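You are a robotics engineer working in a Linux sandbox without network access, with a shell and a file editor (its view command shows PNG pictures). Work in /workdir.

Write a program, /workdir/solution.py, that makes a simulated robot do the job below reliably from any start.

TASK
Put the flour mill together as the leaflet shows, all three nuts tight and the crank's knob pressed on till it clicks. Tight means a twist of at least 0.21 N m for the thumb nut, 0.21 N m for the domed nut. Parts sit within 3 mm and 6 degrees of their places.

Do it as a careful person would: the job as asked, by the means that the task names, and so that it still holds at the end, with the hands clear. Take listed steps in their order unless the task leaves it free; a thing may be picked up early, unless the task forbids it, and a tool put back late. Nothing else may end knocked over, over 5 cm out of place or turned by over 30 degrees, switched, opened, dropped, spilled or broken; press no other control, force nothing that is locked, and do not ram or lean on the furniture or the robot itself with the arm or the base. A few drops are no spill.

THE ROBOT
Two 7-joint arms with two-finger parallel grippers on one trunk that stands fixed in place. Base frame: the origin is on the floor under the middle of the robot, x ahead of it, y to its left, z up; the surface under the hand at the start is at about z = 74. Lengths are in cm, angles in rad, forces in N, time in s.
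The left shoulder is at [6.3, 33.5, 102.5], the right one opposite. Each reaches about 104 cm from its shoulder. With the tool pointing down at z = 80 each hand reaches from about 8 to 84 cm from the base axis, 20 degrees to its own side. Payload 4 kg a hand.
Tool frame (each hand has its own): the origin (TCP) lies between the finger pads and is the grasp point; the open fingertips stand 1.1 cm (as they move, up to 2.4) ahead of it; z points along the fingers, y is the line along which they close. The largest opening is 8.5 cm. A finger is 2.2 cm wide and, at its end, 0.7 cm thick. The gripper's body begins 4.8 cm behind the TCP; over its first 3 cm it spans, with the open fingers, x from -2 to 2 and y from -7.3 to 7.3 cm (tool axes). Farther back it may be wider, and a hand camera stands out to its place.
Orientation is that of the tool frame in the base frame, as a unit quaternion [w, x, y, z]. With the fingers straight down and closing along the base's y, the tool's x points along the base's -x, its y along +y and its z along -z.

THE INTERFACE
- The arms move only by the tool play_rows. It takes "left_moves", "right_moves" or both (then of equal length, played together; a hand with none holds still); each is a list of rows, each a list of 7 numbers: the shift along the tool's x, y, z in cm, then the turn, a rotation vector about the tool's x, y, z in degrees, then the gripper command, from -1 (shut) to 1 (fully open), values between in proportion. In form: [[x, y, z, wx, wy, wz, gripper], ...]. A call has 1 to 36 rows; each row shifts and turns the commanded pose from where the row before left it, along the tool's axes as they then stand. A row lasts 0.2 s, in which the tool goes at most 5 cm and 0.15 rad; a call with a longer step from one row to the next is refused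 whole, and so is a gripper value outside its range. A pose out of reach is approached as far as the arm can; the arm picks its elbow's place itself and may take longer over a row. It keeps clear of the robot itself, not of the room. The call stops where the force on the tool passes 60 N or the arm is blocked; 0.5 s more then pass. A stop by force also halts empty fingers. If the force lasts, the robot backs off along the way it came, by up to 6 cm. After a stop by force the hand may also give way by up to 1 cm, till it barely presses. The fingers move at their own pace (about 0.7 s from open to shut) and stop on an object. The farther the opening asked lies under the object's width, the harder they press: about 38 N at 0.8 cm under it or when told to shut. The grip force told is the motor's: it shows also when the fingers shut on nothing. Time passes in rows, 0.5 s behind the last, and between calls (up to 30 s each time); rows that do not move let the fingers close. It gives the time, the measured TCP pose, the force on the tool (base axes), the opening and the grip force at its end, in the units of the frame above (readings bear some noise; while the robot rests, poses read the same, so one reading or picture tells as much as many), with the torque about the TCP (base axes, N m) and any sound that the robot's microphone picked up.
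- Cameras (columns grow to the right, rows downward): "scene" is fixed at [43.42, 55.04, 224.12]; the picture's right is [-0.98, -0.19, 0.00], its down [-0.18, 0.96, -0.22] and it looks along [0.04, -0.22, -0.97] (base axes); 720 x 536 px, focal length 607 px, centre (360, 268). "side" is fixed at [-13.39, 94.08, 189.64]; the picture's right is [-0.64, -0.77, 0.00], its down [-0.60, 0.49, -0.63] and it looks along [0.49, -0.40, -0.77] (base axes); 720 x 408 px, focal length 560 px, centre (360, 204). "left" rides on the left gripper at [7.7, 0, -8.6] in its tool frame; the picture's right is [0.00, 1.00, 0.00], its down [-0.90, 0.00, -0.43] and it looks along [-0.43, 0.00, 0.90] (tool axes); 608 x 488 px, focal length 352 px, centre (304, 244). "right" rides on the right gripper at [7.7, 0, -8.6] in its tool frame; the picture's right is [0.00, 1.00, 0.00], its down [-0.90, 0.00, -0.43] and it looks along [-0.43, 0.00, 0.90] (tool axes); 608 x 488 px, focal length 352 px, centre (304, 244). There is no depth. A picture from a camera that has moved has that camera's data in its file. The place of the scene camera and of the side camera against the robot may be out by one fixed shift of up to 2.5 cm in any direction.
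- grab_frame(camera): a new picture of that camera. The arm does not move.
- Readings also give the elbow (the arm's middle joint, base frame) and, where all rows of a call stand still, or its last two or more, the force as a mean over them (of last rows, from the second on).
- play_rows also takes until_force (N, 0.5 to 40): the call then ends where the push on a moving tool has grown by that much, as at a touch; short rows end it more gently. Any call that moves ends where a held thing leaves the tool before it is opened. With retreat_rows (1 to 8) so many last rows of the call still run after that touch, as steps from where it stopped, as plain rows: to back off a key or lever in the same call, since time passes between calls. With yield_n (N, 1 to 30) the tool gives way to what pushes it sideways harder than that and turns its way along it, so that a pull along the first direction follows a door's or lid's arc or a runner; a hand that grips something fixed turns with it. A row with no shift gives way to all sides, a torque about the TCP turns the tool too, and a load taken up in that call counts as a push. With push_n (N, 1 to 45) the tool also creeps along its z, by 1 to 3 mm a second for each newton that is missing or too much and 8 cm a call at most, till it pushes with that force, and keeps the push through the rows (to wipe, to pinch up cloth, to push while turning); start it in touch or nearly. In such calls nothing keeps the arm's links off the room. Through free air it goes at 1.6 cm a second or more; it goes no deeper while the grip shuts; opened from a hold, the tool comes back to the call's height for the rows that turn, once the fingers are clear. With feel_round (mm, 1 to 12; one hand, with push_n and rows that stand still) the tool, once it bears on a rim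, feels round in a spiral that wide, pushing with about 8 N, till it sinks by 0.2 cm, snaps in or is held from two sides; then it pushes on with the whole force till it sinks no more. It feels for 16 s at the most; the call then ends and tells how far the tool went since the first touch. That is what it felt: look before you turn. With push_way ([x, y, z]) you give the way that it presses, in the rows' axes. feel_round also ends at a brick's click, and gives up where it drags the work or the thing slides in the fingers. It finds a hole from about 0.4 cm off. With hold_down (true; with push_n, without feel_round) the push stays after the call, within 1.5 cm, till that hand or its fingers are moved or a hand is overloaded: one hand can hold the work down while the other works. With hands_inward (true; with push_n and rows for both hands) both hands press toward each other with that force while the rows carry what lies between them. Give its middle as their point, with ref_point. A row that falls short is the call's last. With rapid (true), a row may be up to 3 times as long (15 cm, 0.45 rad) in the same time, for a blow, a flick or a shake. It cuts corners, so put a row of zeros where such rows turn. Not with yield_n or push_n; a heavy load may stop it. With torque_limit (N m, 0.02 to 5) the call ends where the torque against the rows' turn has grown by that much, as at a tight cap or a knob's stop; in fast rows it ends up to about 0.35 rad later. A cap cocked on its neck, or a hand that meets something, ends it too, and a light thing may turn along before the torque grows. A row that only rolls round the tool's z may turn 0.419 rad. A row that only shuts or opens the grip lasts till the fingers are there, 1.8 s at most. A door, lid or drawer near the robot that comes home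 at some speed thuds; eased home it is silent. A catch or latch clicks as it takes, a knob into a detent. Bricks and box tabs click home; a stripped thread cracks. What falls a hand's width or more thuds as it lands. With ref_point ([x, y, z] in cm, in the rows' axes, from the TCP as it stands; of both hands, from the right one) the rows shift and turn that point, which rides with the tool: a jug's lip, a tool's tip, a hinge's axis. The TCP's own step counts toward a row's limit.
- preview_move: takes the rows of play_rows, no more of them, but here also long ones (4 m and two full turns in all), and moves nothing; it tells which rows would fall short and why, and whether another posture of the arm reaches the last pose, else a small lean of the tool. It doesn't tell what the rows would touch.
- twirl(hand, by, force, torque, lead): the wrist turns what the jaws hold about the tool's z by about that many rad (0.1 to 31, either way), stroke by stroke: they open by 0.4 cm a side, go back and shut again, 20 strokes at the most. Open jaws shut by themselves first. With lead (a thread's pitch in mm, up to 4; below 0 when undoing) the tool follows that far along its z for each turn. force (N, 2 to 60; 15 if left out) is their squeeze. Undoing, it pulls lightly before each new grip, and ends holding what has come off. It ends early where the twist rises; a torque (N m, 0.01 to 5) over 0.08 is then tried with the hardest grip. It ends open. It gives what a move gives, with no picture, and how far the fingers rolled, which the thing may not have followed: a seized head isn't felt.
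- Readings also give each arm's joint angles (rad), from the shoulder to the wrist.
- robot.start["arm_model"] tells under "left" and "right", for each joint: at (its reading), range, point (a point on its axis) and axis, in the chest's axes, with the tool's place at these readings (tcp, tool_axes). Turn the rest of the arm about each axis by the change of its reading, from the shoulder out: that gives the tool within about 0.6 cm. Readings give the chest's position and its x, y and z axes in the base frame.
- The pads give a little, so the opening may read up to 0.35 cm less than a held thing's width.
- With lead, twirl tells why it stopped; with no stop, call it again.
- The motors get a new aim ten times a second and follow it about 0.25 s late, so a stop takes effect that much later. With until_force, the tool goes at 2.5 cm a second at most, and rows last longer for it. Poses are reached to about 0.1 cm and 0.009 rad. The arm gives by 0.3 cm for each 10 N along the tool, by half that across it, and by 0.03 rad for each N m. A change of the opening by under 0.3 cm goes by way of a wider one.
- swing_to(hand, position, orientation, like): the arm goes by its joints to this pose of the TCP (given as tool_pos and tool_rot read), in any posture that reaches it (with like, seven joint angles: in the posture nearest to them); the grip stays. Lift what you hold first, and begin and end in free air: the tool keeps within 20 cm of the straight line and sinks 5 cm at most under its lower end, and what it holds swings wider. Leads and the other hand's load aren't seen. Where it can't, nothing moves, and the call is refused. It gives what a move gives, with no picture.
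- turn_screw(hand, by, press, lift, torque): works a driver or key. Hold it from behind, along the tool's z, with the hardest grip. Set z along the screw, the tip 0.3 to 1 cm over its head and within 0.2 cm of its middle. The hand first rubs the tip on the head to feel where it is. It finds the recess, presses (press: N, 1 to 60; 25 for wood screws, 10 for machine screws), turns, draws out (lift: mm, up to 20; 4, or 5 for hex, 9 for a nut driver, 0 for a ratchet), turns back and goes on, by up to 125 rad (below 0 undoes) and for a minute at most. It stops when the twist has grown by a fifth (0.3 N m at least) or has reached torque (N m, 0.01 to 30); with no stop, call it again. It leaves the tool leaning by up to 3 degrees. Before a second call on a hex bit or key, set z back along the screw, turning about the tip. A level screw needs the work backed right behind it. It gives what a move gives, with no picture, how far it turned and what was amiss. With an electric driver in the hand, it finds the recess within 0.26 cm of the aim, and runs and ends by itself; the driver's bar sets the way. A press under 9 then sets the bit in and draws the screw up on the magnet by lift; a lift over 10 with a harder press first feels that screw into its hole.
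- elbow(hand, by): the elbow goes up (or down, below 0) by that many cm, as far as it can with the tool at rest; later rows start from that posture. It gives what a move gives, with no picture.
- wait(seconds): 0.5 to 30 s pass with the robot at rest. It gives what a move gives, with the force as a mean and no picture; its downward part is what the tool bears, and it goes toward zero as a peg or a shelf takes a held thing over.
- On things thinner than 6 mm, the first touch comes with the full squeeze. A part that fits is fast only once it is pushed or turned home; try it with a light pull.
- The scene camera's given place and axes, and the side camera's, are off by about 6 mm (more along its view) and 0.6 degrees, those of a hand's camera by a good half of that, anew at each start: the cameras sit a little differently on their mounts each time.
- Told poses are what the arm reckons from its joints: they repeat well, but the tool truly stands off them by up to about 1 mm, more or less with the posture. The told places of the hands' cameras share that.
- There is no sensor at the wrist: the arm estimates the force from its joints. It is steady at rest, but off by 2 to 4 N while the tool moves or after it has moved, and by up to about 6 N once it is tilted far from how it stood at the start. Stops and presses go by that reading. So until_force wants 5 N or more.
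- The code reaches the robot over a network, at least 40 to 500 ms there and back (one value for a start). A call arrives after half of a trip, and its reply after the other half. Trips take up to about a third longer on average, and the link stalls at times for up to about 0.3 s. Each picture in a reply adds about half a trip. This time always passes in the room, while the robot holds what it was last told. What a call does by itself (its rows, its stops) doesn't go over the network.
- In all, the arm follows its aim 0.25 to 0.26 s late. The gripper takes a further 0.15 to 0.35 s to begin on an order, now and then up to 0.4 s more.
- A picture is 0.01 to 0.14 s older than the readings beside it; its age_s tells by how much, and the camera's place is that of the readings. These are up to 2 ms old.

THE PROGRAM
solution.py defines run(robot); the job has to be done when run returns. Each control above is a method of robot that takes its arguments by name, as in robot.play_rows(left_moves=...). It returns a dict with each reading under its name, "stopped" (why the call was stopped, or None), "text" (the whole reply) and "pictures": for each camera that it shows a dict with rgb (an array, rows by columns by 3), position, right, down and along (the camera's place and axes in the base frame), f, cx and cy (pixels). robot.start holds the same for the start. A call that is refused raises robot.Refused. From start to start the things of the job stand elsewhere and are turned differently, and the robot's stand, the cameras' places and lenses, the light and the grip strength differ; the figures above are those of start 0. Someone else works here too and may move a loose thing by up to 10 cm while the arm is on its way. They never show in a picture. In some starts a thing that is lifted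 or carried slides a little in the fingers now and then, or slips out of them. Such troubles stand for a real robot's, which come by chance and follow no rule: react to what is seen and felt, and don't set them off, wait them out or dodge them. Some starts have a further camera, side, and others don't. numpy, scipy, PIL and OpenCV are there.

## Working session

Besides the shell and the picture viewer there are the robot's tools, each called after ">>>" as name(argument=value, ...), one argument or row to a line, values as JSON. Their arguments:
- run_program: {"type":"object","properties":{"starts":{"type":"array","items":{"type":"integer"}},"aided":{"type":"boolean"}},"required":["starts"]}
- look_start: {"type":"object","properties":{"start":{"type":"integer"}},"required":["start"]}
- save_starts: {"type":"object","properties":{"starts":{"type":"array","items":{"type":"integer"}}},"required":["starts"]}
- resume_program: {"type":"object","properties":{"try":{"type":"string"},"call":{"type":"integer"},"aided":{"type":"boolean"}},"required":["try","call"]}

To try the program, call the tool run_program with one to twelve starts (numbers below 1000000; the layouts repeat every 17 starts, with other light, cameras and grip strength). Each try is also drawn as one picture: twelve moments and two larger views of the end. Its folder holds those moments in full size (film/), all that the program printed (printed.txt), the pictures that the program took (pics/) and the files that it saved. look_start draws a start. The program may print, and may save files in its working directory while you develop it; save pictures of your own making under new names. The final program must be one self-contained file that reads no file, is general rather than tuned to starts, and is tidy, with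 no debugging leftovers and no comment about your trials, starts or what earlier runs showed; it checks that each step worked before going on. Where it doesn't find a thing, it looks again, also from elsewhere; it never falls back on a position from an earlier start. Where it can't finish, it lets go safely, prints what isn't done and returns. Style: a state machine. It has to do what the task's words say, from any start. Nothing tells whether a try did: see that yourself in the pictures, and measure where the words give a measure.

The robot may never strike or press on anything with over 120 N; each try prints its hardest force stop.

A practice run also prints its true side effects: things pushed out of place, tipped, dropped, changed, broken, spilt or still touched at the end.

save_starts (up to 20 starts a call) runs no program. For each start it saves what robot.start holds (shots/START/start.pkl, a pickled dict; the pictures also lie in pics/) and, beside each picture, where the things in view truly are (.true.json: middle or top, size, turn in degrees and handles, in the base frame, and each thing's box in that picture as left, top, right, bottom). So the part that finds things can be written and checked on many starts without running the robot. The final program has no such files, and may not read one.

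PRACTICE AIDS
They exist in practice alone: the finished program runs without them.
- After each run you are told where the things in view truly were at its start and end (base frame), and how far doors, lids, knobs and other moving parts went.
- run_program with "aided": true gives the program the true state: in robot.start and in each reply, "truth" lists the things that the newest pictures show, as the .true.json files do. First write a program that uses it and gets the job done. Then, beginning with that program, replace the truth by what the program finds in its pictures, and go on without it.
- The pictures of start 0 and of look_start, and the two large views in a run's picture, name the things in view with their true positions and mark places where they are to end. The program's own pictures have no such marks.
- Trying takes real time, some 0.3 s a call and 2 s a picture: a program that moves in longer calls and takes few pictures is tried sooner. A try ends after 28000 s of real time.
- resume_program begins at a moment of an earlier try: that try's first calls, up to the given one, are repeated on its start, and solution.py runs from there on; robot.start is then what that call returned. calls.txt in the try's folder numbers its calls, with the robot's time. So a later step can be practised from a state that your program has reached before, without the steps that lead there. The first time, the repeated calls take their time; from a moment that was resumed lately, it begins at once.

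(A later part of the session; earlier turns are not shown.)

```bash
cd /workdir && cat src/40_vision.py src/45_finder.py
```

```text
# ---------------------------------------------------------------- pictures and fitting

def sample(image, pixels, border=cv2.BORDER_REPLICATE):
    """Bilinear samples of an image on a two-dimensional array of (column, row)."""
    return cv2.remap(image, pixels.astype(np.float32), None, cv2.INTER_LINEAR, borderMode=border)


def grain_of(image, faint=1.0):
    """Per pixel, the doubled direction across a crisp edge, of length 0 to 1."""
    def tensor(tones):
        dx, dy = (cv2.Sobel(tones, cv2.CV_32F, i, 1 - i, scale=1 / 8) for i in (1, 0))
        return (dx * dx - dy * dy).sum(2), 2 * (dx * dy).sum(2), (dx * dx + dy * dy).sum(2)

    cos, sin, power = tensor(image)
    crisp = np.maximum(np.sqrt(power) - 0.8 * np.sqrt(tensor(cv2.GaussianBlur(image, (0, 0), 3.5))[2]), 0) ** 2
    weight = crisp / (crisp + faint ** 2) / (power + 1e-6)
    return np.dstack([cos * weight, sin * weight]).astype(np.float32)


class View:
    """A picture with the pose of its camera, and the solids of the hand that blocks part of it."""

    def __init__(self, picture, correction=np.eye(4)):
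        axes = np.stack([picture['right'], picture['down'], picture['along']], 1)
        self.told = shift(*picture['position'])
        self.told[:3, :3] = Rotation.from_matrix(axes).as_matrix()
        self.pose = self.told @ correction
        self.rgb, self.focal = picture['rgb'], picture['f']
        self.middle = np.array([picture['cx'], picture['cy']]) - 0.5
        self.limits = np.array(self.rgb.shape[1::-1]) - 1
        self.blockers = []

    @property
    def eye(self):
        return self.pose[:3, 3]

    @cached_property
    def image(self):
        """The picture with its dark tones spread and its grain smoothed."""
        return cv2.GaussianBlur(100 * np.log(self.rgb.astype(np.float32) + 40), (0, 0), 0.7)

    @cached_property
    def grain(self):
        return grain_of(self.image)

    def coloured(self, colour):
        """A mask of the pixels that have the colour."""
        tones = cv2.cvtColor(cv2.blur(self.rgb, (3, 3)).astype(np.float32) / 255, cv2.COLOR_RGB2HSV)
        tones[..., 0] = (tones[..., 0] + 30) % 360 - 30
        return np.max([cv2.inRange(tones, np.float64(low), np.float64(high)) for low, high in colour], 0)

    def pixels(self, in_camera):
        return self.middle + self.focal * in_camera[..., :2] / np.maximum(in_camera[..., 2:], 0.1)

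    def project(self, points):
        return self.pixels((points - self.eye) @ self.pose[:3, :3])

    def shows(self, points, solids=(), margin=3):
        """Which of the points lie in the picture and behind none of the solids."""
        pixels = self.project(points)
        shown = np.all((pixels > margin) & (pixels < self.limits - margin), -1)
        if shown.any():
            middle = points.mean(0)
            ray, spread = self.eye - middle, np.linalg.norm(points - middle, axis=1).max()
            for solid in [*self.blockers, *solids]:
                offset = solid.pose[:3, 3] - middle
                aside = offset - min(max(offset @ ray / (ray @ ray), 0), 1) * ray
                if aside @ aside < (spread + solid.bulk) ** 2:
                    shown &= ~solid.hides(points, self.eye)
        return shown

    def trace(self, shape, pose, solids=()):
        """The shown outline of a shape at a pose: its own points, their pixels and normals."""
        points, tangents = shape.outline(moved(inverse(pose), self.eye))
        world = moved(pose, points)
        pixels = self.project(world)
        shown = self.shows(world, solids)
        along = unit(self.project(moved(pose, points + 0.01 * tangents)) - pixels)
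        return points[shown], pixels[shown], (along[:, ::-1] * [1, -1])[shown]

    def edges_near(self, pixels, normals, reach):
        """For each pixel, the offset along its normal to the likeliest edge, and a trust of 0 to 1."""
        steps = np.arange(-reach - 1.5, reach + 1.6, 0.5)
        lines = pixels[:, None] + steps[:, None] * normals[:, None]
        aside = (normals[:, ::-1] * [1, -1])[:, None]
        profile = sum(sample(self.image, lines + k * aside) for k in (-1.3, 0, 1.3)) / 3
        slope = np.linalg.norm(profile[:, 2:] - profile[:, :-2], axis=2)
        before, here, after, steps = slope[:, :-2], slope[:, 1:-1], slope[:, 2:], steps[2:-2]
        peaks = np.where((here >= before) & (here > after), here, 0)
        best = (peaks / (peaks + 8) * np.exp(-0.5 * (steps / reach) ** 2)).argmax(1)
        rows = np.arange(len(best))
        before, here, after, peak = (each[rows, best] for each in (before, here, after, peaks))
        offsets = steps[best] + np.clip(0.25 * (after - before) / (2 * here - before - after + 1e-6), -0.3, 0.3)
        grain = sample(self.grain, (pixels + offsets[:, None] * normals)[None])[0]
        return offsets, np.maximum((grain * doubled(normals)).sum(1), 0) ** 2 * (peak > 0)


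def doubled(normals):
    return np.c_[normals[:, 0] ** 2 - normals[:, 1] ** 2, 2 * normals[:, 0] * normals[:, 1]]


def adjust(sightings, poses_of, spreads, reaches, start=None):
    """Finds the parameters that lay outlines on the edges in pictures.

    A sighting is (view, shape, solids in the way); poses_of(parameters) gives a pose for each.
    Returns the parameters and the share of the outlines that is borne out, in their weaker direction.
    """
    spreads = np.array(spreads, float)
    scaled = np.zeros(len(spreads)) if start is None else start / spreads

    def measure(reach):
        found = []
        for (view, shape, solids), pose in zip(sightings, poses_of(scaled * spreads)):
            points, pixels, normals = view.trace(shape, pose, solids)
            offsets, trust = view.edges_near(pixels, normals, reach) if len(points) else np.zeros((2, 0))
            found.append((points, pixels + offsets[:, None] * normals, normals, trust, offsets))
        return found

    def misses(values, found):
        return np.concatenate([((view.project(moved(pose, points)) - edges) * normals).sum(1)
                               for (view, _, _), pose, (points, edges, normals, _, _)
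                               in zip(sightings, poses_of(values * spreads), found)])

    for reach in reaches:
        found = measure(reach)
        trust = np.concatenate([each[3] for each in found])
        miss = misses(scaled, found)
        slopes = np.array([misses(scaled + step, found) - miss for step in 1e-3 * np.eye(len(scaled))]) / 1e-3
        change = np.zeros(len(scaled))
        for tolerance in np.array([0.7, 0.45, 0.3, 0.3]) * reach:
            weighted = slopes * 0.5 * trust / (1 + ((miss + change @ slopes) / tolerance) ** 2) ** 2
            change = -np.linalg.solve(weighted @ slopes.T + np.eye(len(scaled)), weighted @ miss + scaled)
        scaled = scaled + change
    shares, counts = [], []
    for _, _, normals, trust, offsets in measure(2):
        borne = np.sqrt(trust) * np.exp(-0.5 * (offsets / 1.3) ** 2)
        ratio = np.linalg.solve(normals.T @ normals + 0.5 * np.eye(2), normals.T @ (borne[:, None] * normals))
        shares.append(np.sort(np.linalg.eigvals(ratio).real) @ [0.85, 0.15])
        counts.append(len(normals))
    return scaled * spreads, float(np.dot(shares, counts) / max(sum(counts), 20))


def nudged(pose, pivot, values):
    """The pose shifted along and turned about the axes of the pivot."""
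    return pivot @ shift(*values[:3]) @ twist(np.radians(values[3:])) @ inverse(pivot) @ pose


def fit(views, shape, pose, spreads, solids=(), reaches=(6, 4, 2.5, 2), pivot=None):
    """Refines the pose of a shape; returns it with the share of its outline that was seen."""
    pivot = shift(*moved(pose, shape.centre)) if pivot is None else pivot
    values, support = adjust([(view, shape, solids) for view in views],
                             lambda values: [nudged(pose, pivot, values)] * len(views), spreads, reaches)
    return nudged(pose, pivot, values), support


def sweep(view, shape, pose, limits, steps, solids=(), pivot=None):
    """The pose that suits the view best on a grid of nudges."""
    pivot = shift(*moved(pose, shape.centre)) if pivot is None else pivot
    points, _, normals = (thinned(each, 150) for each in view.trace(shape, pose, solids))
    if not len(points):
        return pose
    ranges = [np.arange(-(limit // step), limit // step + 1) * step for limit, step in zip(limits, np.repeat(steps, 3))]
    shifts = np.array(list(itertools.product(*ranges[:3])))
    grain, found = cv2.GaussianBlur(grain_of(view.image, 2.0), (0, 0), 1.5), []
    for turns in itertools.product(*ranges[3:]):
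        places = moved(nudged(pose, pivot, [0, 0, 0, *turns]), points) + (shifts @ pivot[:3, :3].T)[:, None]
        match = (sample(grain, view.project(places), cv2.BORDER_CONSTANT) * doubled(normals)).sum(2)
        scores = np.maximum(match, 0).mean(1)
        found.append((scores.max(), *shifts[scores.argmax()], *turns))
    return nudged(pose, pivot, max(found)[1:])


def refit(view, shape, pose, spreads, limits, solids=(), pivot=None):
    """Refines a pose that is most likely right to within `spreads`, but may have changed by up to `limits`."""
    near = fit([view], shape, pose, spreads, solids, (5, 3, 2), pivot)
    guess = sweep(view, shape, pose, limits, (0.1, min(4.0, 15 / shape.size)), solids, pivot)
    wider = np.where(limits, np.maximum(spreads, [0.2, 0.2, 0.2, 3, 3, 3]), spreads)
    far = fit([view], shape, guess, wider, solids, (5, 3, 2, 2), pivot)
    return far if far[1] > near[1] + 0.06 else near


# ---------------------------------------------------------------- finding loose parts

def rough_mill(view):
    """The pose of the mill to within a few cm, from the pale tray on the red table; None if that does not show."""
    grid = np.dstack(np.meshgrid(np.arange(-10.0, 130), np.arange(-110.0, 110), [BOARD], indexing='ij'))
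    pale, red = (sample(view.coloured(colour), view.project(grid), cv2.BORDER_CONSTANT) / 255
                 for colour in (PINE, MAHOGANY))
    near = np.dstack(np.meshgrid(np.arange(-55.0, 56), np.arange(-55.0, 56), [BOARD - 0.5], indexing='ij'))
    found = []
    for yaw in range(-44, 45, 2):
        gap = TRAY.solids[0].gap(moved(turn('z', -yaw), near))
        inside, around = (cv2.filter2D(tones, -1, area / area.sum(), borderType=cv2.BORDER_CONSTANT)
                          for tones, area in ((pale - red, gap < 0), (red - pale, (gap > 0) & (gap < 6))))
        scores = np.maximum(inside, 0) * around
        found.append((scores.max(), *grid.reshape(-1, 3)[scores.argmax(), :2], yaw))
    score, x, y, yaw = max(found)
    return shift(x, y) @ turn('z', yaw) if score > 0.02 else None


def settled(kind, pose):
    """The pose of a resting part, set exactly upright on its support if it stands nearly so."""
    if kind.reversible and pose[2, 2] < -0.2:
        pose = pose @ shift(z=kind.shape.high[2]) @ turn('x', 180)
    if angle(pose[:3, 2], UP) > 2 + 20 / kind.shape.size ** 1.5:
        return pose
    upright = shift(*moved(pose, kind.shape.centre)) @ turn('z', heading(pose)) @ shift(*-kind.shape.centre)
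    levels = np.array([TABLE] + [block.high[2] for block in SUPPORTS])
    upright[2, 3] = levels[np.abs(levels - upright[2, 3]).argmin()]
    return upright


def likeness(views, kind, pose, support, solids):
    """How well the views bear out a part, from the share of its outline that shows and from its colour."""
    points, colour = moved(pose, kind.mark[0]), kind.mark[1]
    shares = np.concatenate([sample(view.coloured(colour), view.project(points)[None])[0][view.shows(points, solids)]
                             for view in views]) / 255
    return support * min(1.0, 0.3 + 1.4 * (shares.sum() + 1) / (len(shares) + 2))


class Finder:
    """Tries the ways in which a part can rest on the table against the edges and colours in a set of views."""

    STEP, SCALE, LEVEL = 0.35, 9.0, 76.0
    CORNER, EXTENT = np.array([-34.0, -70.0]), np.array([70.0, 140.0])
    SURE, PLAUSIBLE = 0.56, 0.33

    def __init__(self, views, mill, solids):
        self.views, self.mill, self.solids = views, mill, solids
        x, y = np.meshgrid(*(np.arange(0, length, self.STEP) for length in self.EXTENT), indexing='ij')
        spots = np.c_[x.ravel(), y.ravel(), 0 * x.ravel()] + [*self.CORNER, 0]
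        self.columns, self.ground = x.shape[1], ground_level(spots)
        spots[:, 2] = self.ground
        self.index = np.flatnonzero((np.abs(spots[:, 0] - 1) < 24) & (np.abs(spots[:, 1]) < 59)
                                    & (LEAFLET_FOOT.gap(spots) > 0))
        self.spots = spots[self.index].astype(np.float32)
        self.eyes = moved(inverse(mill), [view.eye for view in views]).astype(np.float32)
        slants = np.linalg.norm(self.spots[:, None, :2] - self.eyes[:, :2], axis=2) / (self.eyes[:, 2] - self.LEVEL)
        for slant, view in zip(slants.T, views):
            near = np.flatnonzero(slant < 1.2)
            slant[near] += 2 * ~view.shows(moved(mill, self.spots[near] + 1.5 * UP), solids, margin=15)
        self.choice = np.argsort(slants, 1)[:, :4]
        self.valid = np.take_along_axis(slants, self.choice, 1) < 1.2
        self.charts = np.array([self.chart(view) for view in views])

    def from_above(self, view, image):
        plane = moved(self.mill, np.c_[self.CORNER + [[0, 0], [1, 0], [0, 1]], [self.LEVEL] * 3])
        origin, x, y = (plane - view.eye) @ view.pose[:3, :3]
        lens = np.c_[view.focal * np.eye(3)[:, :2], [*view.middle, 1]]
        return cv2.warpPerspective(image, lens @ np.c_[(y - origin) / self.SCALE, (x - origin) / self.SCALE, origin],
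                                   tuple(int(length * self.SCALE) for length in self.EXTENT[::-1]),
                                   flags=cv2.INTER_LINEAR | cv2.WARP_INVERSE_MAP, borderMode=cv2.BORDER_REPLICATE)

    def chart(self, view):
        """The view from straight above: the strength of edges in eight directions, and a layer for a colour."""
        grain, layers = grain_of(self.from_above(view, view.image), 3.5), []
        for double in np.arange(8) * np.pi / 4:
            strength = np.maximum(grain @ np.float32([np.cos(double), np.sin(double)]), 0) ** 2
            layers.append(cv2.blur(cv2.dilate((255 * strength).astype(np.uint8), np.ones((3, 3))), (3, 3)))
        return np.dstack(layers + layers[:1])

    def read(self, rows, heights, points, layers, count):
        """The mean of the charts at points set on some of the spots, over the steepest views of each spot."""
        choice, valid = self.choice[rows, :count], self.valid[rows, :count]
        eyes = self.eyes[choice][:, :, None]
        stretch = (eyes[..., 2] - self.LEVEL) / np.maximum(eyes[..., 2] - (heights[:, None, None] + points[:, 2]), 1)
        cell = choice[:, :, None]
        for axis in (0, 1):
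            place = (self.spots[rows, axis, None, None] + points[:, axis] - eyes[..., axis]) * stretch
            place = (place + (eyes[..., axis] - float(self.CORNER[axis]))) * self.SCALE + 0.5
            size = self.charts.shape[1 + axis]
            cell = cell * size + np.clip(place, 0, size - 1).astype(int)
        return (self.charts.ravel()[cell * 9 + layers].mean(2) / 255 * valid).sum(1) / (valid.sum(1) + 0.25)

    def attitudes(self, kind, manner):
        """Attitudes of a part, each with its tilt over an edge of the tray and the spots where it may occur."""
        def spins(period):
            count = 1 + int(np.radians(period) * kind.shape.size / 1.4)
            return [turn('z', period * each / count) for each in range(count)]

        if manner != 'leaning':
            found = {'upright': spins(kind.period),
                     'lying': [spin @ side for side in kind.lying for spin in spins(180 if kind.reversible else 360)],
                     'inverted': [spin @ turn('x', 180) for spin in spins(kind.period) if not kind.reversible]}
            return [(attitude, np.eye(4), True) for attitude in found[manner]]
        found = []
        for axis, sign in itertools.product((0, 1), (1, -1)):
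            beyond = sign * (self.spots[:, axis] - (TRAY.high if sign > 0 else TRAY.low)[axis])
            near = (beyond > -1.5) & (beyond < 5) & (TRAY.solids[0].gap(self.spots) < 5)
            for tilt in np.radians([7, 14, 22, 30]):
                tip = twist(tilt * sign * np.cross(UP, np.eye(3)[axis]))
                found += [(spin, tip, near) for spin in spins(kind.period)]
        return found

    def guesses(self, kind, manner, free, count):
        """The likeliest poses, on the free spots, for a part that rests in the given manner."""
        shape, found = kind.shape, []
        for attitude, tip, allowed in self.attitudes(kind, manner):
            rows = np.flatnonzero(free & allowed)
            pose = tip @ attitude @ shift(*-shape.centre)
            levels = moved(attitude, shape.points)[:, 2]
            feet = moved(pose, thinned(shape.points[levels < levels.min() + 0.1], 30))
            heights = np.zeros(len(rows), np.float32)
            for cell, foot in zip(np.round(feet[:, :2] / self.STEP).astype(int) @ [self.columns, 1], feet):
                np.maximum(heights, self.ground[self.index[rows] + cell] - foot[2], heights)
            points, tangents = (thinned(each, 60) for each in shape.outline(moved(inverse(pose), [2, 1, 60])))
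            points, core = moved(pose, points).astype(np.float32), moved(pose, shape.core).astype(np.float32)
            tangents = tangents @ pose[:3, :3].T
            layers = np.round(np.arctan2(-tangents[:, 1], tangents[:, 0]) * 8 / np.pi).astype(int) % 8
            for few, views, kept in ((12, 2, 1500), (30, 3, 200), (60, 4, 30)):
                scores = (self.read(rows, heights, thinned(points, few), thinned(layers, few), views)
                          * np.minimum(0.1 + self.read(rows, heights, core[:few // 4], 8, views), 0.7))
                best = np.argsort(-scores)[:kept]
                rows, heights, scores = rows[best], heights[best], scores[best]
            found += [(score, np.r_[spot[:2], height], pose)
                      for score, spot, height in zip(scores, self.spots[rows], heights)]
        chosen = []
        for _, centre, pose in sorted(found, key=lambda each: -each[0])[:600]:
            rivals = [other for middle, other in chosen if np.linalg.norm(middle - centre) < 1.5]
            if len(rivals) < 2 and all(np.linalg.norm(rotation_between(other, pose)) > 0.45 for other in rivals):
                chosen.append((centre, pose))
            if len(chosen) == count:
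                break
        return [self.mill @ shift(*centre) @ pose for centre, pose in chosen]

    def sightings(self, kind, number, taken):
        """Scored poses for so many parts of a kind, outside the taken solids."""
        for chart, view in zip(self.charts, self.views):
            chart[..., 8] = self.from_above(view, view.coloured(kind.colour))
        rows = np.flatnonzero(self.valid[:, 0])
        around = np.float32(thinned(kind.shape.core, 16) - kind.shape.centre * [1, 1, 0])
        free = np.zeros(len(self.spots), bool)
        free[rows] = self.read(rows, self.spots[rows, 2], around, 8, 3) > 0.02
        free[free] = clearance(taken, moved(self.mill, self.spots[free] + UP)[:, None]) > 0.6
        found = []
        for manner in ('upright', 'leaning', 'lying', 'inverted'):
            for guess in self.guesses(kind, manner, free, 2 * number + 2):
                centre = moved(inverse(self.mill) @ guess, kind.shape.centre)
                row = np.abs(self.spots - centre)[:, :2].sum(1).argmin()
                views = [self.views[each] for each in self.choice[row][self.valid[row]]]
                spreads = (0.3, 0.3, 0.2, 4, 4, 10) if manner == 'leaning' else (0.3, 0.3, 0.05, 1, 1, 10)
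                pose, support = fit(views, kind.shape, guess, spreads, self.solids + taken, (4, 3, 2))
                found.append((likeness(views, kind, pose, support, self.solids + taken)
                              * (1 if manner == 'upright' else 0.9), pose))
            sure = [pose for score, pose in found if score > self.SURE]
            if kind.shape.size > 8 and sure and (number == 1 or any(distance(sure[0], each) > 5 for each in sure)):
                break
        return found

    def find(self, parts, taken):
        """Gives each of the parts a pose, or None; the plainer a part is, the later it gets its turn."""
        kinds = sorted(dict.fromkeys(part.kind for part in parts), key=lambda kind: -kind.shape.size)
        groups = [[kind] for kind in kinds if kind.shape.size > 6.5]
        groups += [[kind for kind in kinds[len(groups):] if (kind is DOMED_NUT) == last] for last in (False, True)]
        for group in groups:
            wanted = [part for part in parts if part.kind in group]
            found = [(score, kind, pose) for kind in group
                     for score, pose in self.sightings(kind, sum(part.kind is kind for part in wanted), taken)]
            for part in wanted:
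                part.pose = None
            for score, kind, pose in sorted(found, key=lambda each: -each[0]):
                part = next((part for part in wanted if part.kind is kind and part.pose is None), None)
                overlap = np.mean(clearance(taken, moved(pose, kind.shape.core)[:, None]) < 0)
                if part and score > self.PLAUSIBLE and overlap < 0.15:
                    part.pose, part.score = pose, score
                    taken = taken + [solid.at(pose) for solid in kind.shape.solids]
```

```bash
cd /workdir && cat src/50_hand.py src/60_planner.py
```

```text
# ---------------------------------------------------------------- the hands

WIDEST = 8.5
ARM_RADIUS = 5.0
CAMERA_MOUNT = shift(7.7, 0, -8.6) @ turn('y', -25.51) @ turn('z', 90)
ROBOT_SOLIDS = [box(-15, 16, -52, 52, 0, 76), post(4, 74, 230, -9), post(5.5, 74, 96, 6, 33), post(5.5, 74, 96, 6, -33)]


def finger_joints(opening):
    """The (y, z) of a finger's linkage: inner pivot, inner hinge, outer hinge, outer bend."""
    hinge = np.array([opening / 2 + 0.78, tip_reach(opening) - 4.45])
    swing = np.arcsin(3.76 / 5.715) - np.arcsin((opening / 2 - 0.49) / 5.715) - 0.12
    bend = np.array([3.06, -8.3]) + 3.17 * np.array([np.cos(swing), np.sin(swing)])
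    return np.array([1.27, -7.7]), hinge, hinge + [1.75, -0.65], bend


def hand_balls(opening):
    """Balls that fill the hand, as rows of x, y, z and radius in the tool frame; the pads come first."""
    half, tip = opening / 2, tip_reach(opening)
    pivot, hinge, outer, bend = finger_joints(opening)
    side = [(x, half + 0.35, tip - back, 0.35) for x in (-0.75, 0, 0.75) for back in (0.38, 1.1, 1.9, 2.7, 3.4)]
    side += [(0, half + 0.75, tip - back, 0.7) for back in (1.9, 2.8, 3.7)]
    side += [(x, *spot, 0.65) for x in (-1.35, 0, 1.35) for spot in np.linspace(hinge, pivot, 5)[:4]]
    side += [(x, *spot, 0.8) for x in (-0.6, 0.6) for spot in np.linspace(outer, bend, 4)]
    side += [(x, 0.9, -5.8, 1.0) for x in (-1, 1)]
    side += [(0, 2, -8, 2), (-4.3, 0.9, -9.5, 1.5), (6.3, 3.2, -14.7, 2.1)]
    balls = [(x, sign * y, z, radius) for x, y, z, radius in side for sign in (1, -1)]
    balls += [(2.6, 0, -9.8, 1.4), (5.5, 0, -11.2, 1.1), (8.2, 0, -10.0, 1.9), (6.3, 0, -14.7, 2.1)]
    return np.array(balls + [(0, 0, z, 4.3) for z in (-12, -16, -21, -26, -31)])


def hand_solids(opening):
    """Boxes round what the hand's own camera sees of it, in the tool frame."""
    half, tip = opening / 2, tip_reach(opening)
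    pivot, hinge, outer, _ = finger_joints(opening)
    solids = [box(-2, 2, -1.7, 1.7, -8, -4.75)]
    for sign in (1, -1):
        solids += [box(-1.2, 1.2, sign * (half - 0.08), sign * (half + 0.85), tip - 3.85, tip + 0.08),
                   box(-0.8, 0.8, sign * half, sign * (half + 1.5), tip - 4.5, tip - 0.6)]
        for a, b, width in ((pivot, hinge, 2.0), (outer, hinge, 1.4)):
            lean = np.degrees(np.arctan2(sign * (a[0] - b[0]), b[1] - a[1]))
            pose = shift(0, sign * (a[0] + b[0]) / 2, (a[1] + b[1]) / 2) @ turn('x', lean)
            solids.append(Solid(pose, [width, 0.7, np.linalg.norm(b - a) / 2 + 0.65]))
    return solids


def quaternion(pose):
    return np.roll(Rotation.from_matrix(pose[:3, :3]).as_quat(), 1).tolist()


class Link:
    """The line to the robot; keeps the newest readings."""

    def __init__(self, robot):
        self.robot, self.readings = robot, robot.start

    def call(self, control, **arguments):
        try:
            reply = getattr(self.robot, control)(**arguments)
        except self.robot.Refused as refusal:
            raise Setback(f'{control} was refused: {refusal}') from refusal
        if 'time_s' in reply:
            self.readings = reply
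        return reply


class Hand:
    """One arm with its gripper and camera.

    Its poses are reckoned from the camera's told place, so that they agree with what the camera measures.
    """

    def __init__(self, link, name):
        self.link, self.name = link, name
        self.chain = Chain(link.robot.start['arm_model'][name], np.array(link.readings['chest position']))
        self.correction = np.eye(4)
        self.offset = np.zeros(3)
        self.lens = View(link.robot.start['pictures'][name])
        self.opening = WIDEST
        self.load = np.zeros((0, 4))
        self.lag = np.eye(4)

    def read(self, what):
        return np.array(self.link.readings[f'{self.name}_{what}'], float)

    @property
    def pose(self):
        pose = shift(*(self.read('tool_pos') + self.offset))
        pose[:3, :3] = Rotation.from_quat(np.roll(self.read('tool_rot'), -1)).as_matrix()
        return pose

    @property
    def aimed(self):
        """The pose that the arm was last told to take; the joints' steps leave the tool a little off it."""
        return self.pose @ self.lag

    @aimed.setter
    def aimed(self, pose):
        self.lag = inverse(self.pose) @ blend(pose, self.pose, np.clip(distance(pose, self.pose) / 0.2, 0.2, 1))

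    @property
    def width(self):
        return float(self.read('gripper_width'))

    def look(self):
        view = View(self.link.call('grab_frame', camera=self.name)['pictures'][self.name], self.correction)
        view.tool = view.told @ inverse(CAMERA_MOUNT)
        view.blockers = [solid.at(view.tool) for solid in hand_solids(self.width)]
        self.offset = self.offset + view.tool[:3, 3] - self.pose[:3, 3]
        return view

    def prospect(self, tool):
        """Stands for the view from a tool pose, to tell what would show in it."""
        view = copy.copy(self.lens)
        view.pose = tool @ CAMERA_MOUNT @ self.correction
        view.blockers = [solid.at(tool) for solid in hand_solids(self.width)]
        return view

    def solids(self):
        """The arm and hand as obstacles for the other arm."""
        _, points, tool = (value[0] for value in self.chain.links(self.read('joint angles')[None]))
        solids = [box(-5.5, 10, -4.6, 4.6, -17, -8).at(tool), box(-2, 2, -7.3, 7.3, -9, -2.5).at(tool)]
        solids += [solid.at(tool) for solid in hand_solids(self.width)]
        for a, b in ((1, 3), (3, 5), (5, 6)):
            along = points[b] - points[a]
            pose = placed(twist(unit(np.cross(UP, along)) * np.radians(angle(UP, along))), points[a])
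            solids.append(post(ARM_RADIUS, -4, np.linalg.norm(along) + 4).at(pose))
        return solids

    def follow(self, poses, **options):
        """Plays one row for each pose; tells whether it was stopped."""
        for first in range(0, len(poses), 36):
            chunk = [self.aimed, *poses[first:first + 36]]
            rows = [[*(inverse(a) @ b)[:3, 3].round(4).tolist(), *np.degrees(rotation_between(a, b)).round(4).tolist(),
                     2 * self.opening / WIDEST - 1] for a, b in zip(chunk, chunk[1:])]
            stopped = self.link.call('play_rows', **{f'{self.name}_moves': rows}, **options)['stopped']
            if stopped:
                passed = [blend(a, b, share) for a, b in zip(chunk, chunk[1:]) for share in np.linspace(0, 1, 9)]
                self.aimed = min(passed, key=lambda pose: distance(pose, self.pose))
                return True
            self.aimed = chunk[-1]
        return False

    def slide(self, target, step=2.0, **options):
        """Moves in a straight line, in touch with something or not; tells whether it was stopped."""
        start = self.aimed
        turning = np.linalg.norm(rotation_between(start, target))
        count = 1 + int(max(distance(start, target) / step, turning / min(0.12, 0.2 * step)))
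        shares = np.arange(1, count + 1) / count
        if step > 1:
            shares = np.r_[shares[:-1], 1 - 0.3 / count, 1]
        return self.follow([blend(start, target, share) for share in shares], **options)

    def move(self, target, step=2.0):
        """Moves in a straight line through free air."""
        for _ in range(3):
            if self.slide(target, step) or distance(self.pose, target) > 1.5:
                raise Setback(f'the {self.name} hand was held up')
            if distance(self.pose, target) < 0.2:
                break

    def push(self, way, force, poses=None, **options):
        """Presses along a direction of the base frame while it plays the poses, or stands still."""
        return self.follow(poses or [self.aimed] * 3, push_n=force, push_way=(way @ self.pose[:3, :3]).tolist(), **options)

    def grip(self, opening):
        self.opening = float(np.clip(opening, 0, WIDEST))
        self.follow([self.aimed])

    def gaps(self, postures, solids):
        """For each posture, the room round the arm, the hand and its load."""
        arm, tool = self.chain.balls(postures)
        balls = np.vstack([hand_balls(max(self.width, self.opening)), self.load])
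        centres = moved(tool, balls[:, :3])
        upper_arm = np.concatenate([arm[:, :4], np.tile(self.chain.shoulder, (len(arm), 1, 1))], 1)
        own = np.linalg.norm(centres[:, :, None] - upper_arm[:, None], axis=3).min(2) - balls[:, 3] - ARM_RADIUS
        return np.min([clearance(solids, arm, ARM_RADIUS), own.min(1) - 1,
                       clearance(solids + ROBOT_SOLIDS, centres, balls[:, 3])], 0)

    def reach(self, paths, solids, margin=0.25):
        """For paths of tool poses, [path, step], the cost of the best posture and that posture."""
        count, steps = paths.shape[:2]
        postures = self.chain.postures(paths.reshape(-1, 4, 4)).reshape(count, steps, -1, 7)
        cost = self.chain.strain(postures, 0.08 + margin / 4).max(1)
        cost[np.abs(np.diff(postures, axis=1)).max((1, 3), initial=0) > 1.3] = np.inf
        cost += 0.25 * np.abs(postures[:, 0] - self.read('joint angles')).max(-1)
        costs, best = np.full(count, np.inf), np.zeros((count, 7))
        for choice in np.argsort(cost, 1).T[:12]:
            todo = np.flatnonzero(np.isinf(costs) & np.isfinite(cost[np.arange(count), choice]))
            if len(todo):
                arm = self.chain.balls(postures[todo, :, choice[todo]].reshape(-1, 7))[0][:, :11]
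                todo = todo[clearance(solids, arm.reshape(len(todo), -1, 3), ARM_RADIUS) > 2 + 4 * margin]
                costs[todo], best[todo] = cost[todo, choice[todo]], postures[todo, 0, choice[todo]]
        return costs, best

    def route(self, goal, solids):
        """Postures to swing through, without touching anything, to a goal posture."""
        start = self.read('joint angles')
        tight = np.minimum(self.gaps(np.array([start, goal]), solids) - 0.1, 0.3)

        def is_clear(a, b, widening):
            postures = np.linspace(a, b, 3 + int(np.abs(b - a).max() / 0.03))
            away = np.linalg.norm(postures[:, None] - [start, goal], axis=2)
            return np.all(self.gaps(postures, solids) > np.minimum((tight + widening * away).min(1), 2.5))

        def raised(posture, height):
            pose = self.chain.links(posture[None])[2][0]
            choices = self.chain.postures(shift(z=height - pose[2, 3]) @ pose[None])[0]
            costs = np.linalg.norm(choices - posture, axis=1) + 0.05 * self.chain.strain(choices)
            return choices[costs.argmin()] if height > pose[2, 3] + 1 and np.isfinite(costs.min()) else posture

        routes, climb, descent, random = [[]], [start], [goal], np.random.default_rng(0)
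        for height in (90, 97, 104, 112):
            climb, descent = climb + [raised(climb[-1], height)], [raised(descent[0], height)] + descent
            routes += [[descent[0]], [climb[-1]], [climb[-1], descent[0]], climb + descent]
        for level in (0, 2, 3, 4) * 10:
            middle = (climb[level] + descent[-1 - level]) / 2 + random.normal(0, 0.35, 7)
            middle = np.clip(middle, self.chain.low + 0.2, self.chain.high - 0.2)
            routes.append([*climb[:level + 1], middle, *descent[-1 - level:]])
        for widening, route in itertools.product((5, 1), routes):
            stops = [start, *route, goal]
            swings = [(a, b) for a, b in zip(stops, stops[1:]) if np.abs(b - a).max() > 0.002]
            if all(is_clear(a, b, widening) for a, b in swings):
                return [stop for a, b in swings for stop in self.legs(a, b)]
        raise Setback(f'the {self.name} arm has no clear way')

    def legs(self, start, goal):
        """Splits a swing until the tool keeps near the straight line in each leg."""
        way = self.chain.links(np.linspace(start, goal, 9))[2][:, :3, 3]
        if np.linalg.norm(way - np.linspace(way[0], way[-1], 9), axis=1).max() < 4.5:
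            return [goal]
        return self.legs(start, (start + goal) / 2) + self.legs((start + goal) / 2, goal)

    def travel(self, target, solids, posture=None, opening=None):
        """Swings the arm to a tool pose, round the solids, and sets the fingers to an opening."""
        if opening is not None and opening < self.opening:
            self.grip(opening)
        if posture is None:
            (cost,), (posture,) = self.reach(target[None, None], solids)
            if np.isinf(cost):
                raise Setback(f'the {self.name} arm does not reach')
        stops = self.route(self.chain.polished(posture, target), solids)
        for index, stop in enumerate(stops, 1):
            pose = target if index == len(stops) else self.chain.links(stop[None])[2][0]
            reply = self.link.call('swing_to', hand=self.name, position=(pose[:3, 3] - self.offset).tolist(),
                                   orientation=quaternion(pose), like=stop.tolist())
            self.aimed = pose
            if reply['stopped'] or distance(self.pose, pose) > 1:
                raise Setback(f'the {self.name} arm was held up')
        if opening is not None and opening > self.opening:
            self.grip(opening)


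# ---------------------------------------------------------------- choosing grasps

# A grasp that works at one place: the fingers' opening, and the posture in which to hover before it.
Option = namedtuple('Option', 'cost grasp opening posture')
# A pick with one hand, and where to set the part down; None means its seat.
Move = namedtuple('Move', 'cost hand option target')
HOVER = 6.0
STRAIGHT_UP = line(0 * UP, HOVER * UP)


def options(hand, grasps, pose, lane, solids, slacks=(2.2, 0.8), margin=0.25):
    """The grasps of a part at a pose from which the hand can draw back through the offsets of `lane`."""
    tools = pose @ np.array([grasp.tool for grasp in grasps])
    widths = np.array([grasp.width for grasp in grasps])
    costs = np.array([grasp.cost for grasp in grasps]) + 6 * np.abs(tools[:, 2, 1])
    openings = np.zeros(len(grasps))
    sensible = (tools[:, 2, 2] < 0.1) & (np.abs(tools[:, 2, 1]) < 0.3)
    for width, (rank, slack) in itertools.product(set(widths), enumerate(slacks)):
        rows = np.flatnonzero(sensible & (widths == width) & (openings == 0))
        balls = np.vstack([hand_balls(min(width + slack, WIDEST)), hand_balls(width)])
        pads = balls[:, 3] < 0.4
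        room = np.full(len(grasps), 1.5)
        for offset in lane:
            centres = moved(tools[rows], balls[:, :3]) + offset
            room[rows] = np.minimum(room[rows], clearance(solids, centres[:, ~pads], balls[~pads, 3], 1.5))
            rows = rows[np.minimum(room[rows], clearance(solids, centres[:, pads], balls[pads, 3], 0.5) + 0.17) > margin]
        openings[rows] = min(width + slack, WIDEST)
        costs[rows] += 1.5 * rank + 1.2 * (1.5 - room[rows]) ** 2
    rows = np.flatnonzero(openings)
    if not len(rows):
        return []
    strains, postures = hand.reach(np.stack([shift(*lane[-1]) @ tools[rows], tools[rows]], 1), solids, margin)
    return sorted((Option(costs[row] + strain, grasps[row], openings[row], posture)
                   for row, strain, posture in zip(rows, strains, postures) if np.isfinite(strain)),
                  key=lambda option: option.cost)


class Planner:
    """Finds the next move that brings a part nearer to its seat: straight there, or to a free spot of the tray."""

    def __init__(self, hands, tray, part, seat, lane, solids):
        self.hands, self.tray, self.kind, self.solids = hands, tray, part.kind, solids
        self.upright, self.centre = part.pose[2, 2] > 0.999, moved(inverse(tray), part.centre)
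        spots = np.vstack([thinned(self.kind.shape.points, 150), self.kind.shape.core[:50]])
        clear = {}
        for grasp in self.kind.grasps:
            if grasp.family not in clear:
                balls = hand_balls(grasp.width)
                balls = balls[balls[:, 2] < -2]
                gaps = np.linalg.norm(moved(grasp.tool, balls[:, :3])[:, None] - spots, axis=2) - balls[:, 3:]
                clear[grasp.family] = gaps.min() > 0.1
        self.grasps = [grasp for grasp in self.kind.grasps if clear[grasp.family]]
        self.start = self.place(part.pose)
        straight = [grasp for grasp in self.grasps if self.kind not in NUTS or grasp.tool[2, 2] < -0.99]
        self.seat = self.place(seat, straight, lane, (0.8,))

    def place(self, pose, grasps=None, lane=STRAIGHT_UP, slacks=(2.2, 0.8)):
        """The best option at a pose for each hand and each distinct way to hold the part."""
        return {(hand, option.grasp.family, option.grasp.spin % (self.kind.period or 1)): option for hand in self.hands
                for option in options(hand, grasps or self.grasps, pose, lane, self.solids, slacks)[::-1]}

    @staticmethod
    def link(first, second, target=None, onward=0.0):
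        moves = [Move(first[key].cost + second[key].cost + onward, key[0], first[key], target)
                 for key in first if key in second]
        return min(moves, key=lambda move: move.cost, default=Move(np.inf, None, None, None))

    def stages(self, spot, attitudes):
        """The part resting at a spot of the tray in each of the attitudes, with its options there."""
        shape, found = self.kind.shape, []
        for attitude in attitudes:
            pose = attitude @ shift(*-shape.centre)
            pose = self.tray @ shift(*spot[:2], BOARD - moved(pose, shape.points)[:, 2].min()) @ pose
            if clearance(self.solids, moved(pose, shape.points) + 0.7 * UP) > 0.6:
                found.append((pose, self.place(pose)))
        return found

    def free_spots(self, aside):
        """Roomy spots of the tray, those near the mill's front first; aside, they keep off that front."""
        spots = np.array([(x, y, BOARD + 1.3) for x in (-15, -12, -8, -4, 0) for y in range(-38, 39, 2)])
        standing = [solid for solid in self.solids if solid.pose[2, 3] > BOARD]
        room = clearance(standing, moved(self.tray, spots)[:, None], enough=3.5 + self.kind.shape.size / 2)
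        merit = room - 0.1 * np.abs(spots[:, 1])
        if aside:
            merit[(np.abs(spots[:, 1]) < 11 + self.kind.shape.size / 2)
                  | (np.linalg.norm(spots - self.centre, axis=1) < 6)] = -np.inf
        for _ in range(4):
            best = spots[merit.argmax()]
            merit[np.linalg.norm(spots - best, axis=1) < 7] = -np.inf
            yield best

    def next_move(self, aside=False):
        best = self.link(self.start, self.seat if self.upright and not aside else {})
        period = self.kind.period
        spins = [turn('z', yaw) for yaw in range(0, period or 1, 30 if period == 90 else 45)]
        for spot in self.free_spots(aside):
            if best.cost < (11 if best.target is None else 21) or not self.start:
                break
            upright = [(pose, place, 5 if aside else self.link(place, self.seat).cost + 5)
                       for pose, place in self.stages(spot, spins)]
            moves = [best] + [self.link(self.start, place, pose, onward) for pose, place, onward in upright]
            if all(np.isinf(move.cost) for move in moves):
                lying = [turn('z', yaw) @ side for yaw in range(0, 360, 45) for side in self.kind.lying[:1]]
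                for pose, place in self.stages(spot, lying):
                    rest = min((self.link(place, then).cost + onward for _, then, onward in upright), default=np.inf)
                    moves.append(self.link(self.start, place, pose, rest / 2 + 5))
            best = min(moves, key=lambda move: move.cost)
        return best
```

```bash
cd /workdir && sed -n 1,260p src/70_job.py
```

```text
# ---------------------------------------------------------------- the job

class State(Enum):
    SURVEY = auto()
    CHOOSE = auto()
    SEARCH = auto()
    APPROACH = auto()
    PICK = auto()
    SET_DOWN = auto()
    CARRY = auto()
    INSERT = auto()
    TIGHTEN = auto()
    PRESS = auto()
    SHUT = auto()
    RELEASE = auto()
    CHECK = auto()
    RECOVER = auto()
    FINISH = auto()
    END = auto()


# Where the hands look from: the spot looked at, the camera's height over it, the tool's heading and its leans.
OVERVIEW = (-2, 0, 82), 36, 30, (25,)
LOOKOUTS = {
    'left': [((-2, 0, 82), 29, yaw, (lean,)) for yaw, lean in ((110, -5), (-40, 50), (-90, -5))]
    + [((x, y, 75), height, None, (15, 25))
       for x, y, height in ((12, 6, 35), (-14, 12, 35), (-2, 28, 30), (-12, 30, 30), (-2, 47, 30), (-12, 47, 30))],
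    'right': [((-6, -22, 76), 30, -50, (0, 10)), ((-2, -8, 78), 32, 20, (50,)), ((-2, 0, 82), 29, 60, (25,)),
              ((-3, -20, 76), 33, 130, (0, 10))]
    + [((x, y, 75), 35, None, (15, 25, 35))
       for x, y in ((14, -12), (-14, -4), (-12, -24), (14, -28), (8, -44), (-12, -44))]}
PARKED = {'left': shift(35, 61, 112) @ aim(0, 0), 'right': shift(35, -38, 112) @ aim(0, 0)}
UNSEEN = [box(-24, 28, -60, 60, TABLE, 84), box(-3, 5, -34, 10, TABLE, 97)]
TOUCH = 7.0
PECKS = sorted((0.05 * np.array([i + j / 2, 0.87 * j]) for i in range(-4, 5) for j in range(-4, 5)), key=np.linalg.norm)[:37]
PITCH = 1.5


class Job:
    """The state machine. Each state is the method of its name, which returns the next state."""

    def __init__(self, robot):
        self.link = Link(robot)
        self.left, self.right = self.hands = [Hand(self.link, name) for name in ('left', 'right')]
        self.parts = leaflet()
        self.tray = self.mill = self.part = self.move = self.hand = None
        self.held = self.goal = self.lead_in = None
        self.surveyed = False

    def run(self):
        state = State.SURVEY
        while state is not State.END:
            try:
                state = getattr(self, state.name.lower())()
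            except Setback as setback:
                print(f'{state.name.lower()} {self.part.kind.name if self.part else ""}: {setback}')
                state = State.END if state is State.FINISH else State.RECOVER

    # ---- what is where

    def the(self, kind):
        return next(part for part in self.parts if part.kind is kind)

    def solids(self, without=None):
        fixed = ROOM + PEGS + [block.solids[0] for block in (TRAY, STAND, *RESTS)] + ([] if self.surveyed else UNSEEN)
        return ([solid.at(self.tray) for solid in fixed] + [solid.at(self.mill) for solid in BODY.solids]
                + [solid for part in self.parts if part is not without for solid in part.solids])

    def obstacles(self, hand, without=None):
        return self.solids(without) + self.other(hand).solids()

    def screens(self, without=()):
        """What may hide a part from a camera."""
        solids = [box(-6.3, 6.3, -9.7, 9.7, BOARD, DECK - 0.1).at(self.mill), LEAFLET.at(self.tray)]
        if self.held is not None:
            solids += [solid.at(self.hand.pose @ self.held) for solid in self.part.kind.shape.solids]
        return solids + [solid for part in self.parts if part not in without for solid in part.solids]

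    def other(self, hand):
        return self.left if hand is self.right else self.right

    @property
    def loose(self):
        return [part for part in self.parts if not part.fitted]

    @property
    def lane(self):
        return self.part.lane @ self.mill[:3, :3].T

    @property
    def way(self):
        return self.mill[:3, :3] @ self.part.way

    @property
    def seat(self):
        """Where the current part belongs, given how the spindle and the crank stand."""
        seat = self.mill @ self.part.seat
        if self.part.kind is KNOB:
            return placed(seat, [*moved(self.the(CRANK).pose, [CRANK_ARM, 0, 0])[:2], seat[2, 3]])
        if self.part.kind in KEYED:
            return seat @ turn('z', wrapped(heading(self.the(SPINDLE).pose) - heading(self.mill), 90))
        return seat

    @property
    def height(self):
        """How far the held part is from its seat."""
        return float(((self.hand.pose @ self.held)[:3, 3] - self.seat[:3, 3]) @ self.way)

    # ---- moving and looking

    def park(self, hand):
        if distance(hand.pose, PARKED[hand.name]) > 2:
            hand.travel(PARKED[hand.name], self.obstacles(hand))

    def use(self, hand):
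        self.park(self.other(hand))
        self.hand = hand

    def views_of(self, hand, lookouts):
        """Takes a picture from each of the lookouts that the hand can reach."""
        self.use(hand)
        views = []
        for spot, height, yaw, leans in lookouts:
            yaws = range(-180, 180, 30) if yaw is None else range(yaw - 20, yaw + 21, 10)
            cameras = [self.tray @ aim(each, lean) @ CAMERA_MOUNT for each in yaws for lean in leans]
            tools = np.array([placed(camera, moved(self.tray, spot) + camera[:3, 2] * height / camera[2, 2])
                              for camera in cameras]) @ inverse(CAMERA_MOUNT)
            solids, balls = self.obstacles(hand), hand_balls(WIDEST)
            costs, postures = hand.reach(tools[:, None], solids)
            costs[clearance(solids, moved(tools, balls[:, :3]), balls[:, 3]) < 1.5] = np.inf
            if np.isfinite(costs.min()):
                hand.travel(tools[costs.argmin()], solids, postures[costs.argmin()], WIDEST)
                views.append(hand.look())
        return views

    def calibrate(self, views):
        """Fits the mill's pose and the way each camera sits on its mount to the views of the mill."""
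        def unpack(values):
            return (shift(*values[12:14]) @ self.mill @ turn('z', values[14]),
                    [nudged(np.eye(4), np.eye(4), each) for each in (values[:6], values[6:12])])

        def poses_of(values):
            mill, mounts = unpack(values)
            return [view.pose @ inverse(view.told @ mount) @ mill for mount, own in zip(mounts, views) for view in own]

        values, support = adjust([(view, MILL, ()) for own in views for view in own], poses_of,
                                 [0.3, 0.3, 0.5, 0.3, 0.3, 0.3] * 2 + [1, 1, 1], (12, 8, 5, 3, 2, 2))
        if support < 0.5:
            raise Setback('the pictures of the base do not agree')
        self.mill, mounts = unpack(values)
        self.tray = self.mill
        for hand, mount, own in zip(self.hands, mounts, views):
            hand.correction = mount
            for view in own:
                view.pose = view.told @ mount

    def identify(self, views, parts):
        """Finds loose parts in the views."""
        spindle = self.the(SPINDLE)
        if spindle in parts:
            stand = self.tray @ shift(*(STAND.low + STAND.high)[:2] / 2, BOARD)
            pose, support = max((fit(views, SPINDLE.shape, stand @ turn('z', yaw), (0.05, 0.05, 0.01, 0.5, 0.5, 5),
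                                     self.screens(parts), (4, 3, 2), stand) for yaw in (0, 22, 45, 68)),
                                key=lambda each: each[1])
            if support > 0.3:
                spindle.pose, parts = pose, [part for part in parts if part is not spindle]
        taken = [solid for part in self.parts if part not in parts for solid in part.solids]
        Finder(views, self.tray, self.screens(self.parts)).find(parts, taken)
        for part in parts:
            if part.pose is not None:
                part.pose = settled(part.kind, part.pose)

    def measure(self, view, part, pose):
        """Refines the pose of a resting part in a close view; returns None if it is not there."""
        screens = self.screens([part])
        spreads = (0.2, 0.2, 0.01, 0.05, 0.05, 5) if pose[2, 2] > 0.999 else (0.2, 0.2, 0.05, 2, 2, 4)
        pose, support = refit(view, part.kind.shape, pose, spreads, (1.2, 1.2, 0, 0, 0, 12 * bool(part.kind.period)), screens)
        return settled(part.kind, pose) if likeness([view], part.kind, pose, support, screens) > 0.28 else None

    def track(self, view):
        """Follows the base, which can slide on the tray, with all that is fitted to it."""
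        pose, support = refit(view, BODY, self.mill, (0.1, 0.1, 1e-4, 1e-4, 1e-4, 0.3), (1.5, 1.5, 0, 0, 0, 6),
                              self.screens()[1:], self.mill)
        if support > 0.35:
            for part in self.parts:
                if part.fitted:
                    part.pose = pose @ inverse(self.mill) @ part.pose
            self.mill = pose

    def holds(self):
        return abs(self.hand.width - self.move.option.grasp.width + 0.1) < min(0.45, 0.5 * self.move.option.grasp.width)

    def inspect_load(self, view):
        """Measures how the part sits in the fingers."""
        if not self.holds():
            raise Setback('it is not between the fingers')
        kind, pose = self.part.kind, view.tool @ self.held
        across = unit(np.cross(view.tool[:3, 1], pose[:3, 2] + 0.001 * view.tool[:3, 2]))
        pivot = shift(*moved(view.tool, [0, 0, tip_reach(self.hand.width) - 1]))
        pivot[:3, :3] = np.c_[across, view.tool[:3, 1], np.cross(across, view.tool[:3, 1])]
        spreads = 0.1, 0.05, 0.005, 0.02, 0.05, 2 if kind.period in (90, 360) else 0.2
        points, expected, _ = view.trace(kind.shape, pose)
        before = pose
        pose, support = fit([view], kind.shape, before, spreads, (), (5, 3, 2), pivot)
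        slid, slid_support = refit(view, kind.shape, before, spreads, (0.9, 0, 0.9, 0, 16, 0), (), pivot)
        if np.linalg.norm((view.project(moved(slid, points)) - expected).mean(0)) > 3.5:
            pose, support = slid, slid_support
        if support < 0.2:
            raise Setback('it does not sit in the fingers as it should')
        self.held = inverse(view.tool) @ pose
        spots = np.vstack([thinned(kind.shape.points, 50), kind.shape.core[:30]])
        self.hand.load = np.c_[moved(self.held, spots), np.full(len(spots), 0.2)]

    def planner(self, more=()):
        return Planner(self.hands, self.tray, self.part, self.seat, self.lane, [*self.solids(self.part), *more])

    def nearest(self, points):
        """The loose part, other than the current one, that is nearest to the points, and its gap."""
        gaps = [(part, clearance(part.solids, points)) for part in self.loose if part is not self.part]
        return min(gaps, key=lambda each: each[1], default=(None, np.inf))

    def bring(self, pose, lane):
        """The best way to hold the part at a pose: the tool's pose there, and the posture for hovering."""
        grasp = self.move.option.grasp
        grasps = [grasp._replace(tool=turn('z', spin) @ inverse(self.held))
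                  for spin in range(0, 360, self.part.kind.period or 5)]
        for margin in (0.25, -0.15):
            for option in options(self.hand, grasps, pose, lane, self.solids(), (0.8,), margin):
                return pose @ option.grasp.tool, option.posture
        raise Setback('the hand has no room to put it there')

    def let_go(self, retreat):
        self.part.pose = self.hand.pose @ self.held
        self.hand.grip(self.hand.width + 0.9)
        self.held, self.hand.load = None, np.zeros((0, 4))
        self.hand.move(shift(*retreat) @ self.hand.pose)

    def tool_at(self, height):
        """The tool's pose that holds the part at a height over its seat, on the line through the mouth as it was seen."""
        share = np.clip(height / max(self.part.stroke - 3.2, 0.1), 0, 1) if self.part.on_spindle else 1.0
        if self.part.kind in (CRANK, DOMED_NUT):
            share = 1.0
        return shift(*self.way * height + share * self.lead_in) @ self.goal @ inverse(self.held)

    def advance(self, length):
        """Moves the part on by a length, or until it touches; tells whether it got on at all."""
        before = self.height
        stopped = self.hand.slide(self.tool_at(before - length), 0.2, until_force=TOUCH)
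        if not self.holds():
            raise Setback('it slipped out')
        return self.height < before - min(0.15, length / 2) or not stopped and length > 0.6

    def peck(self):
        """Lifts a part that has caught and sets it down on the spots nearby, until it goes on."""
        caught, goal = self.height, self.goal
        turns = (0, 4, -4, 8, -8) if self.part.kind in KEYED else (0,)
        trials = sorted(itertools.product(PECKS, turns), key=lambda each: np.linalg.norm(each[0]) + abs(each[1]) / 70)
        for offset, degrees in trials[:30]:
```

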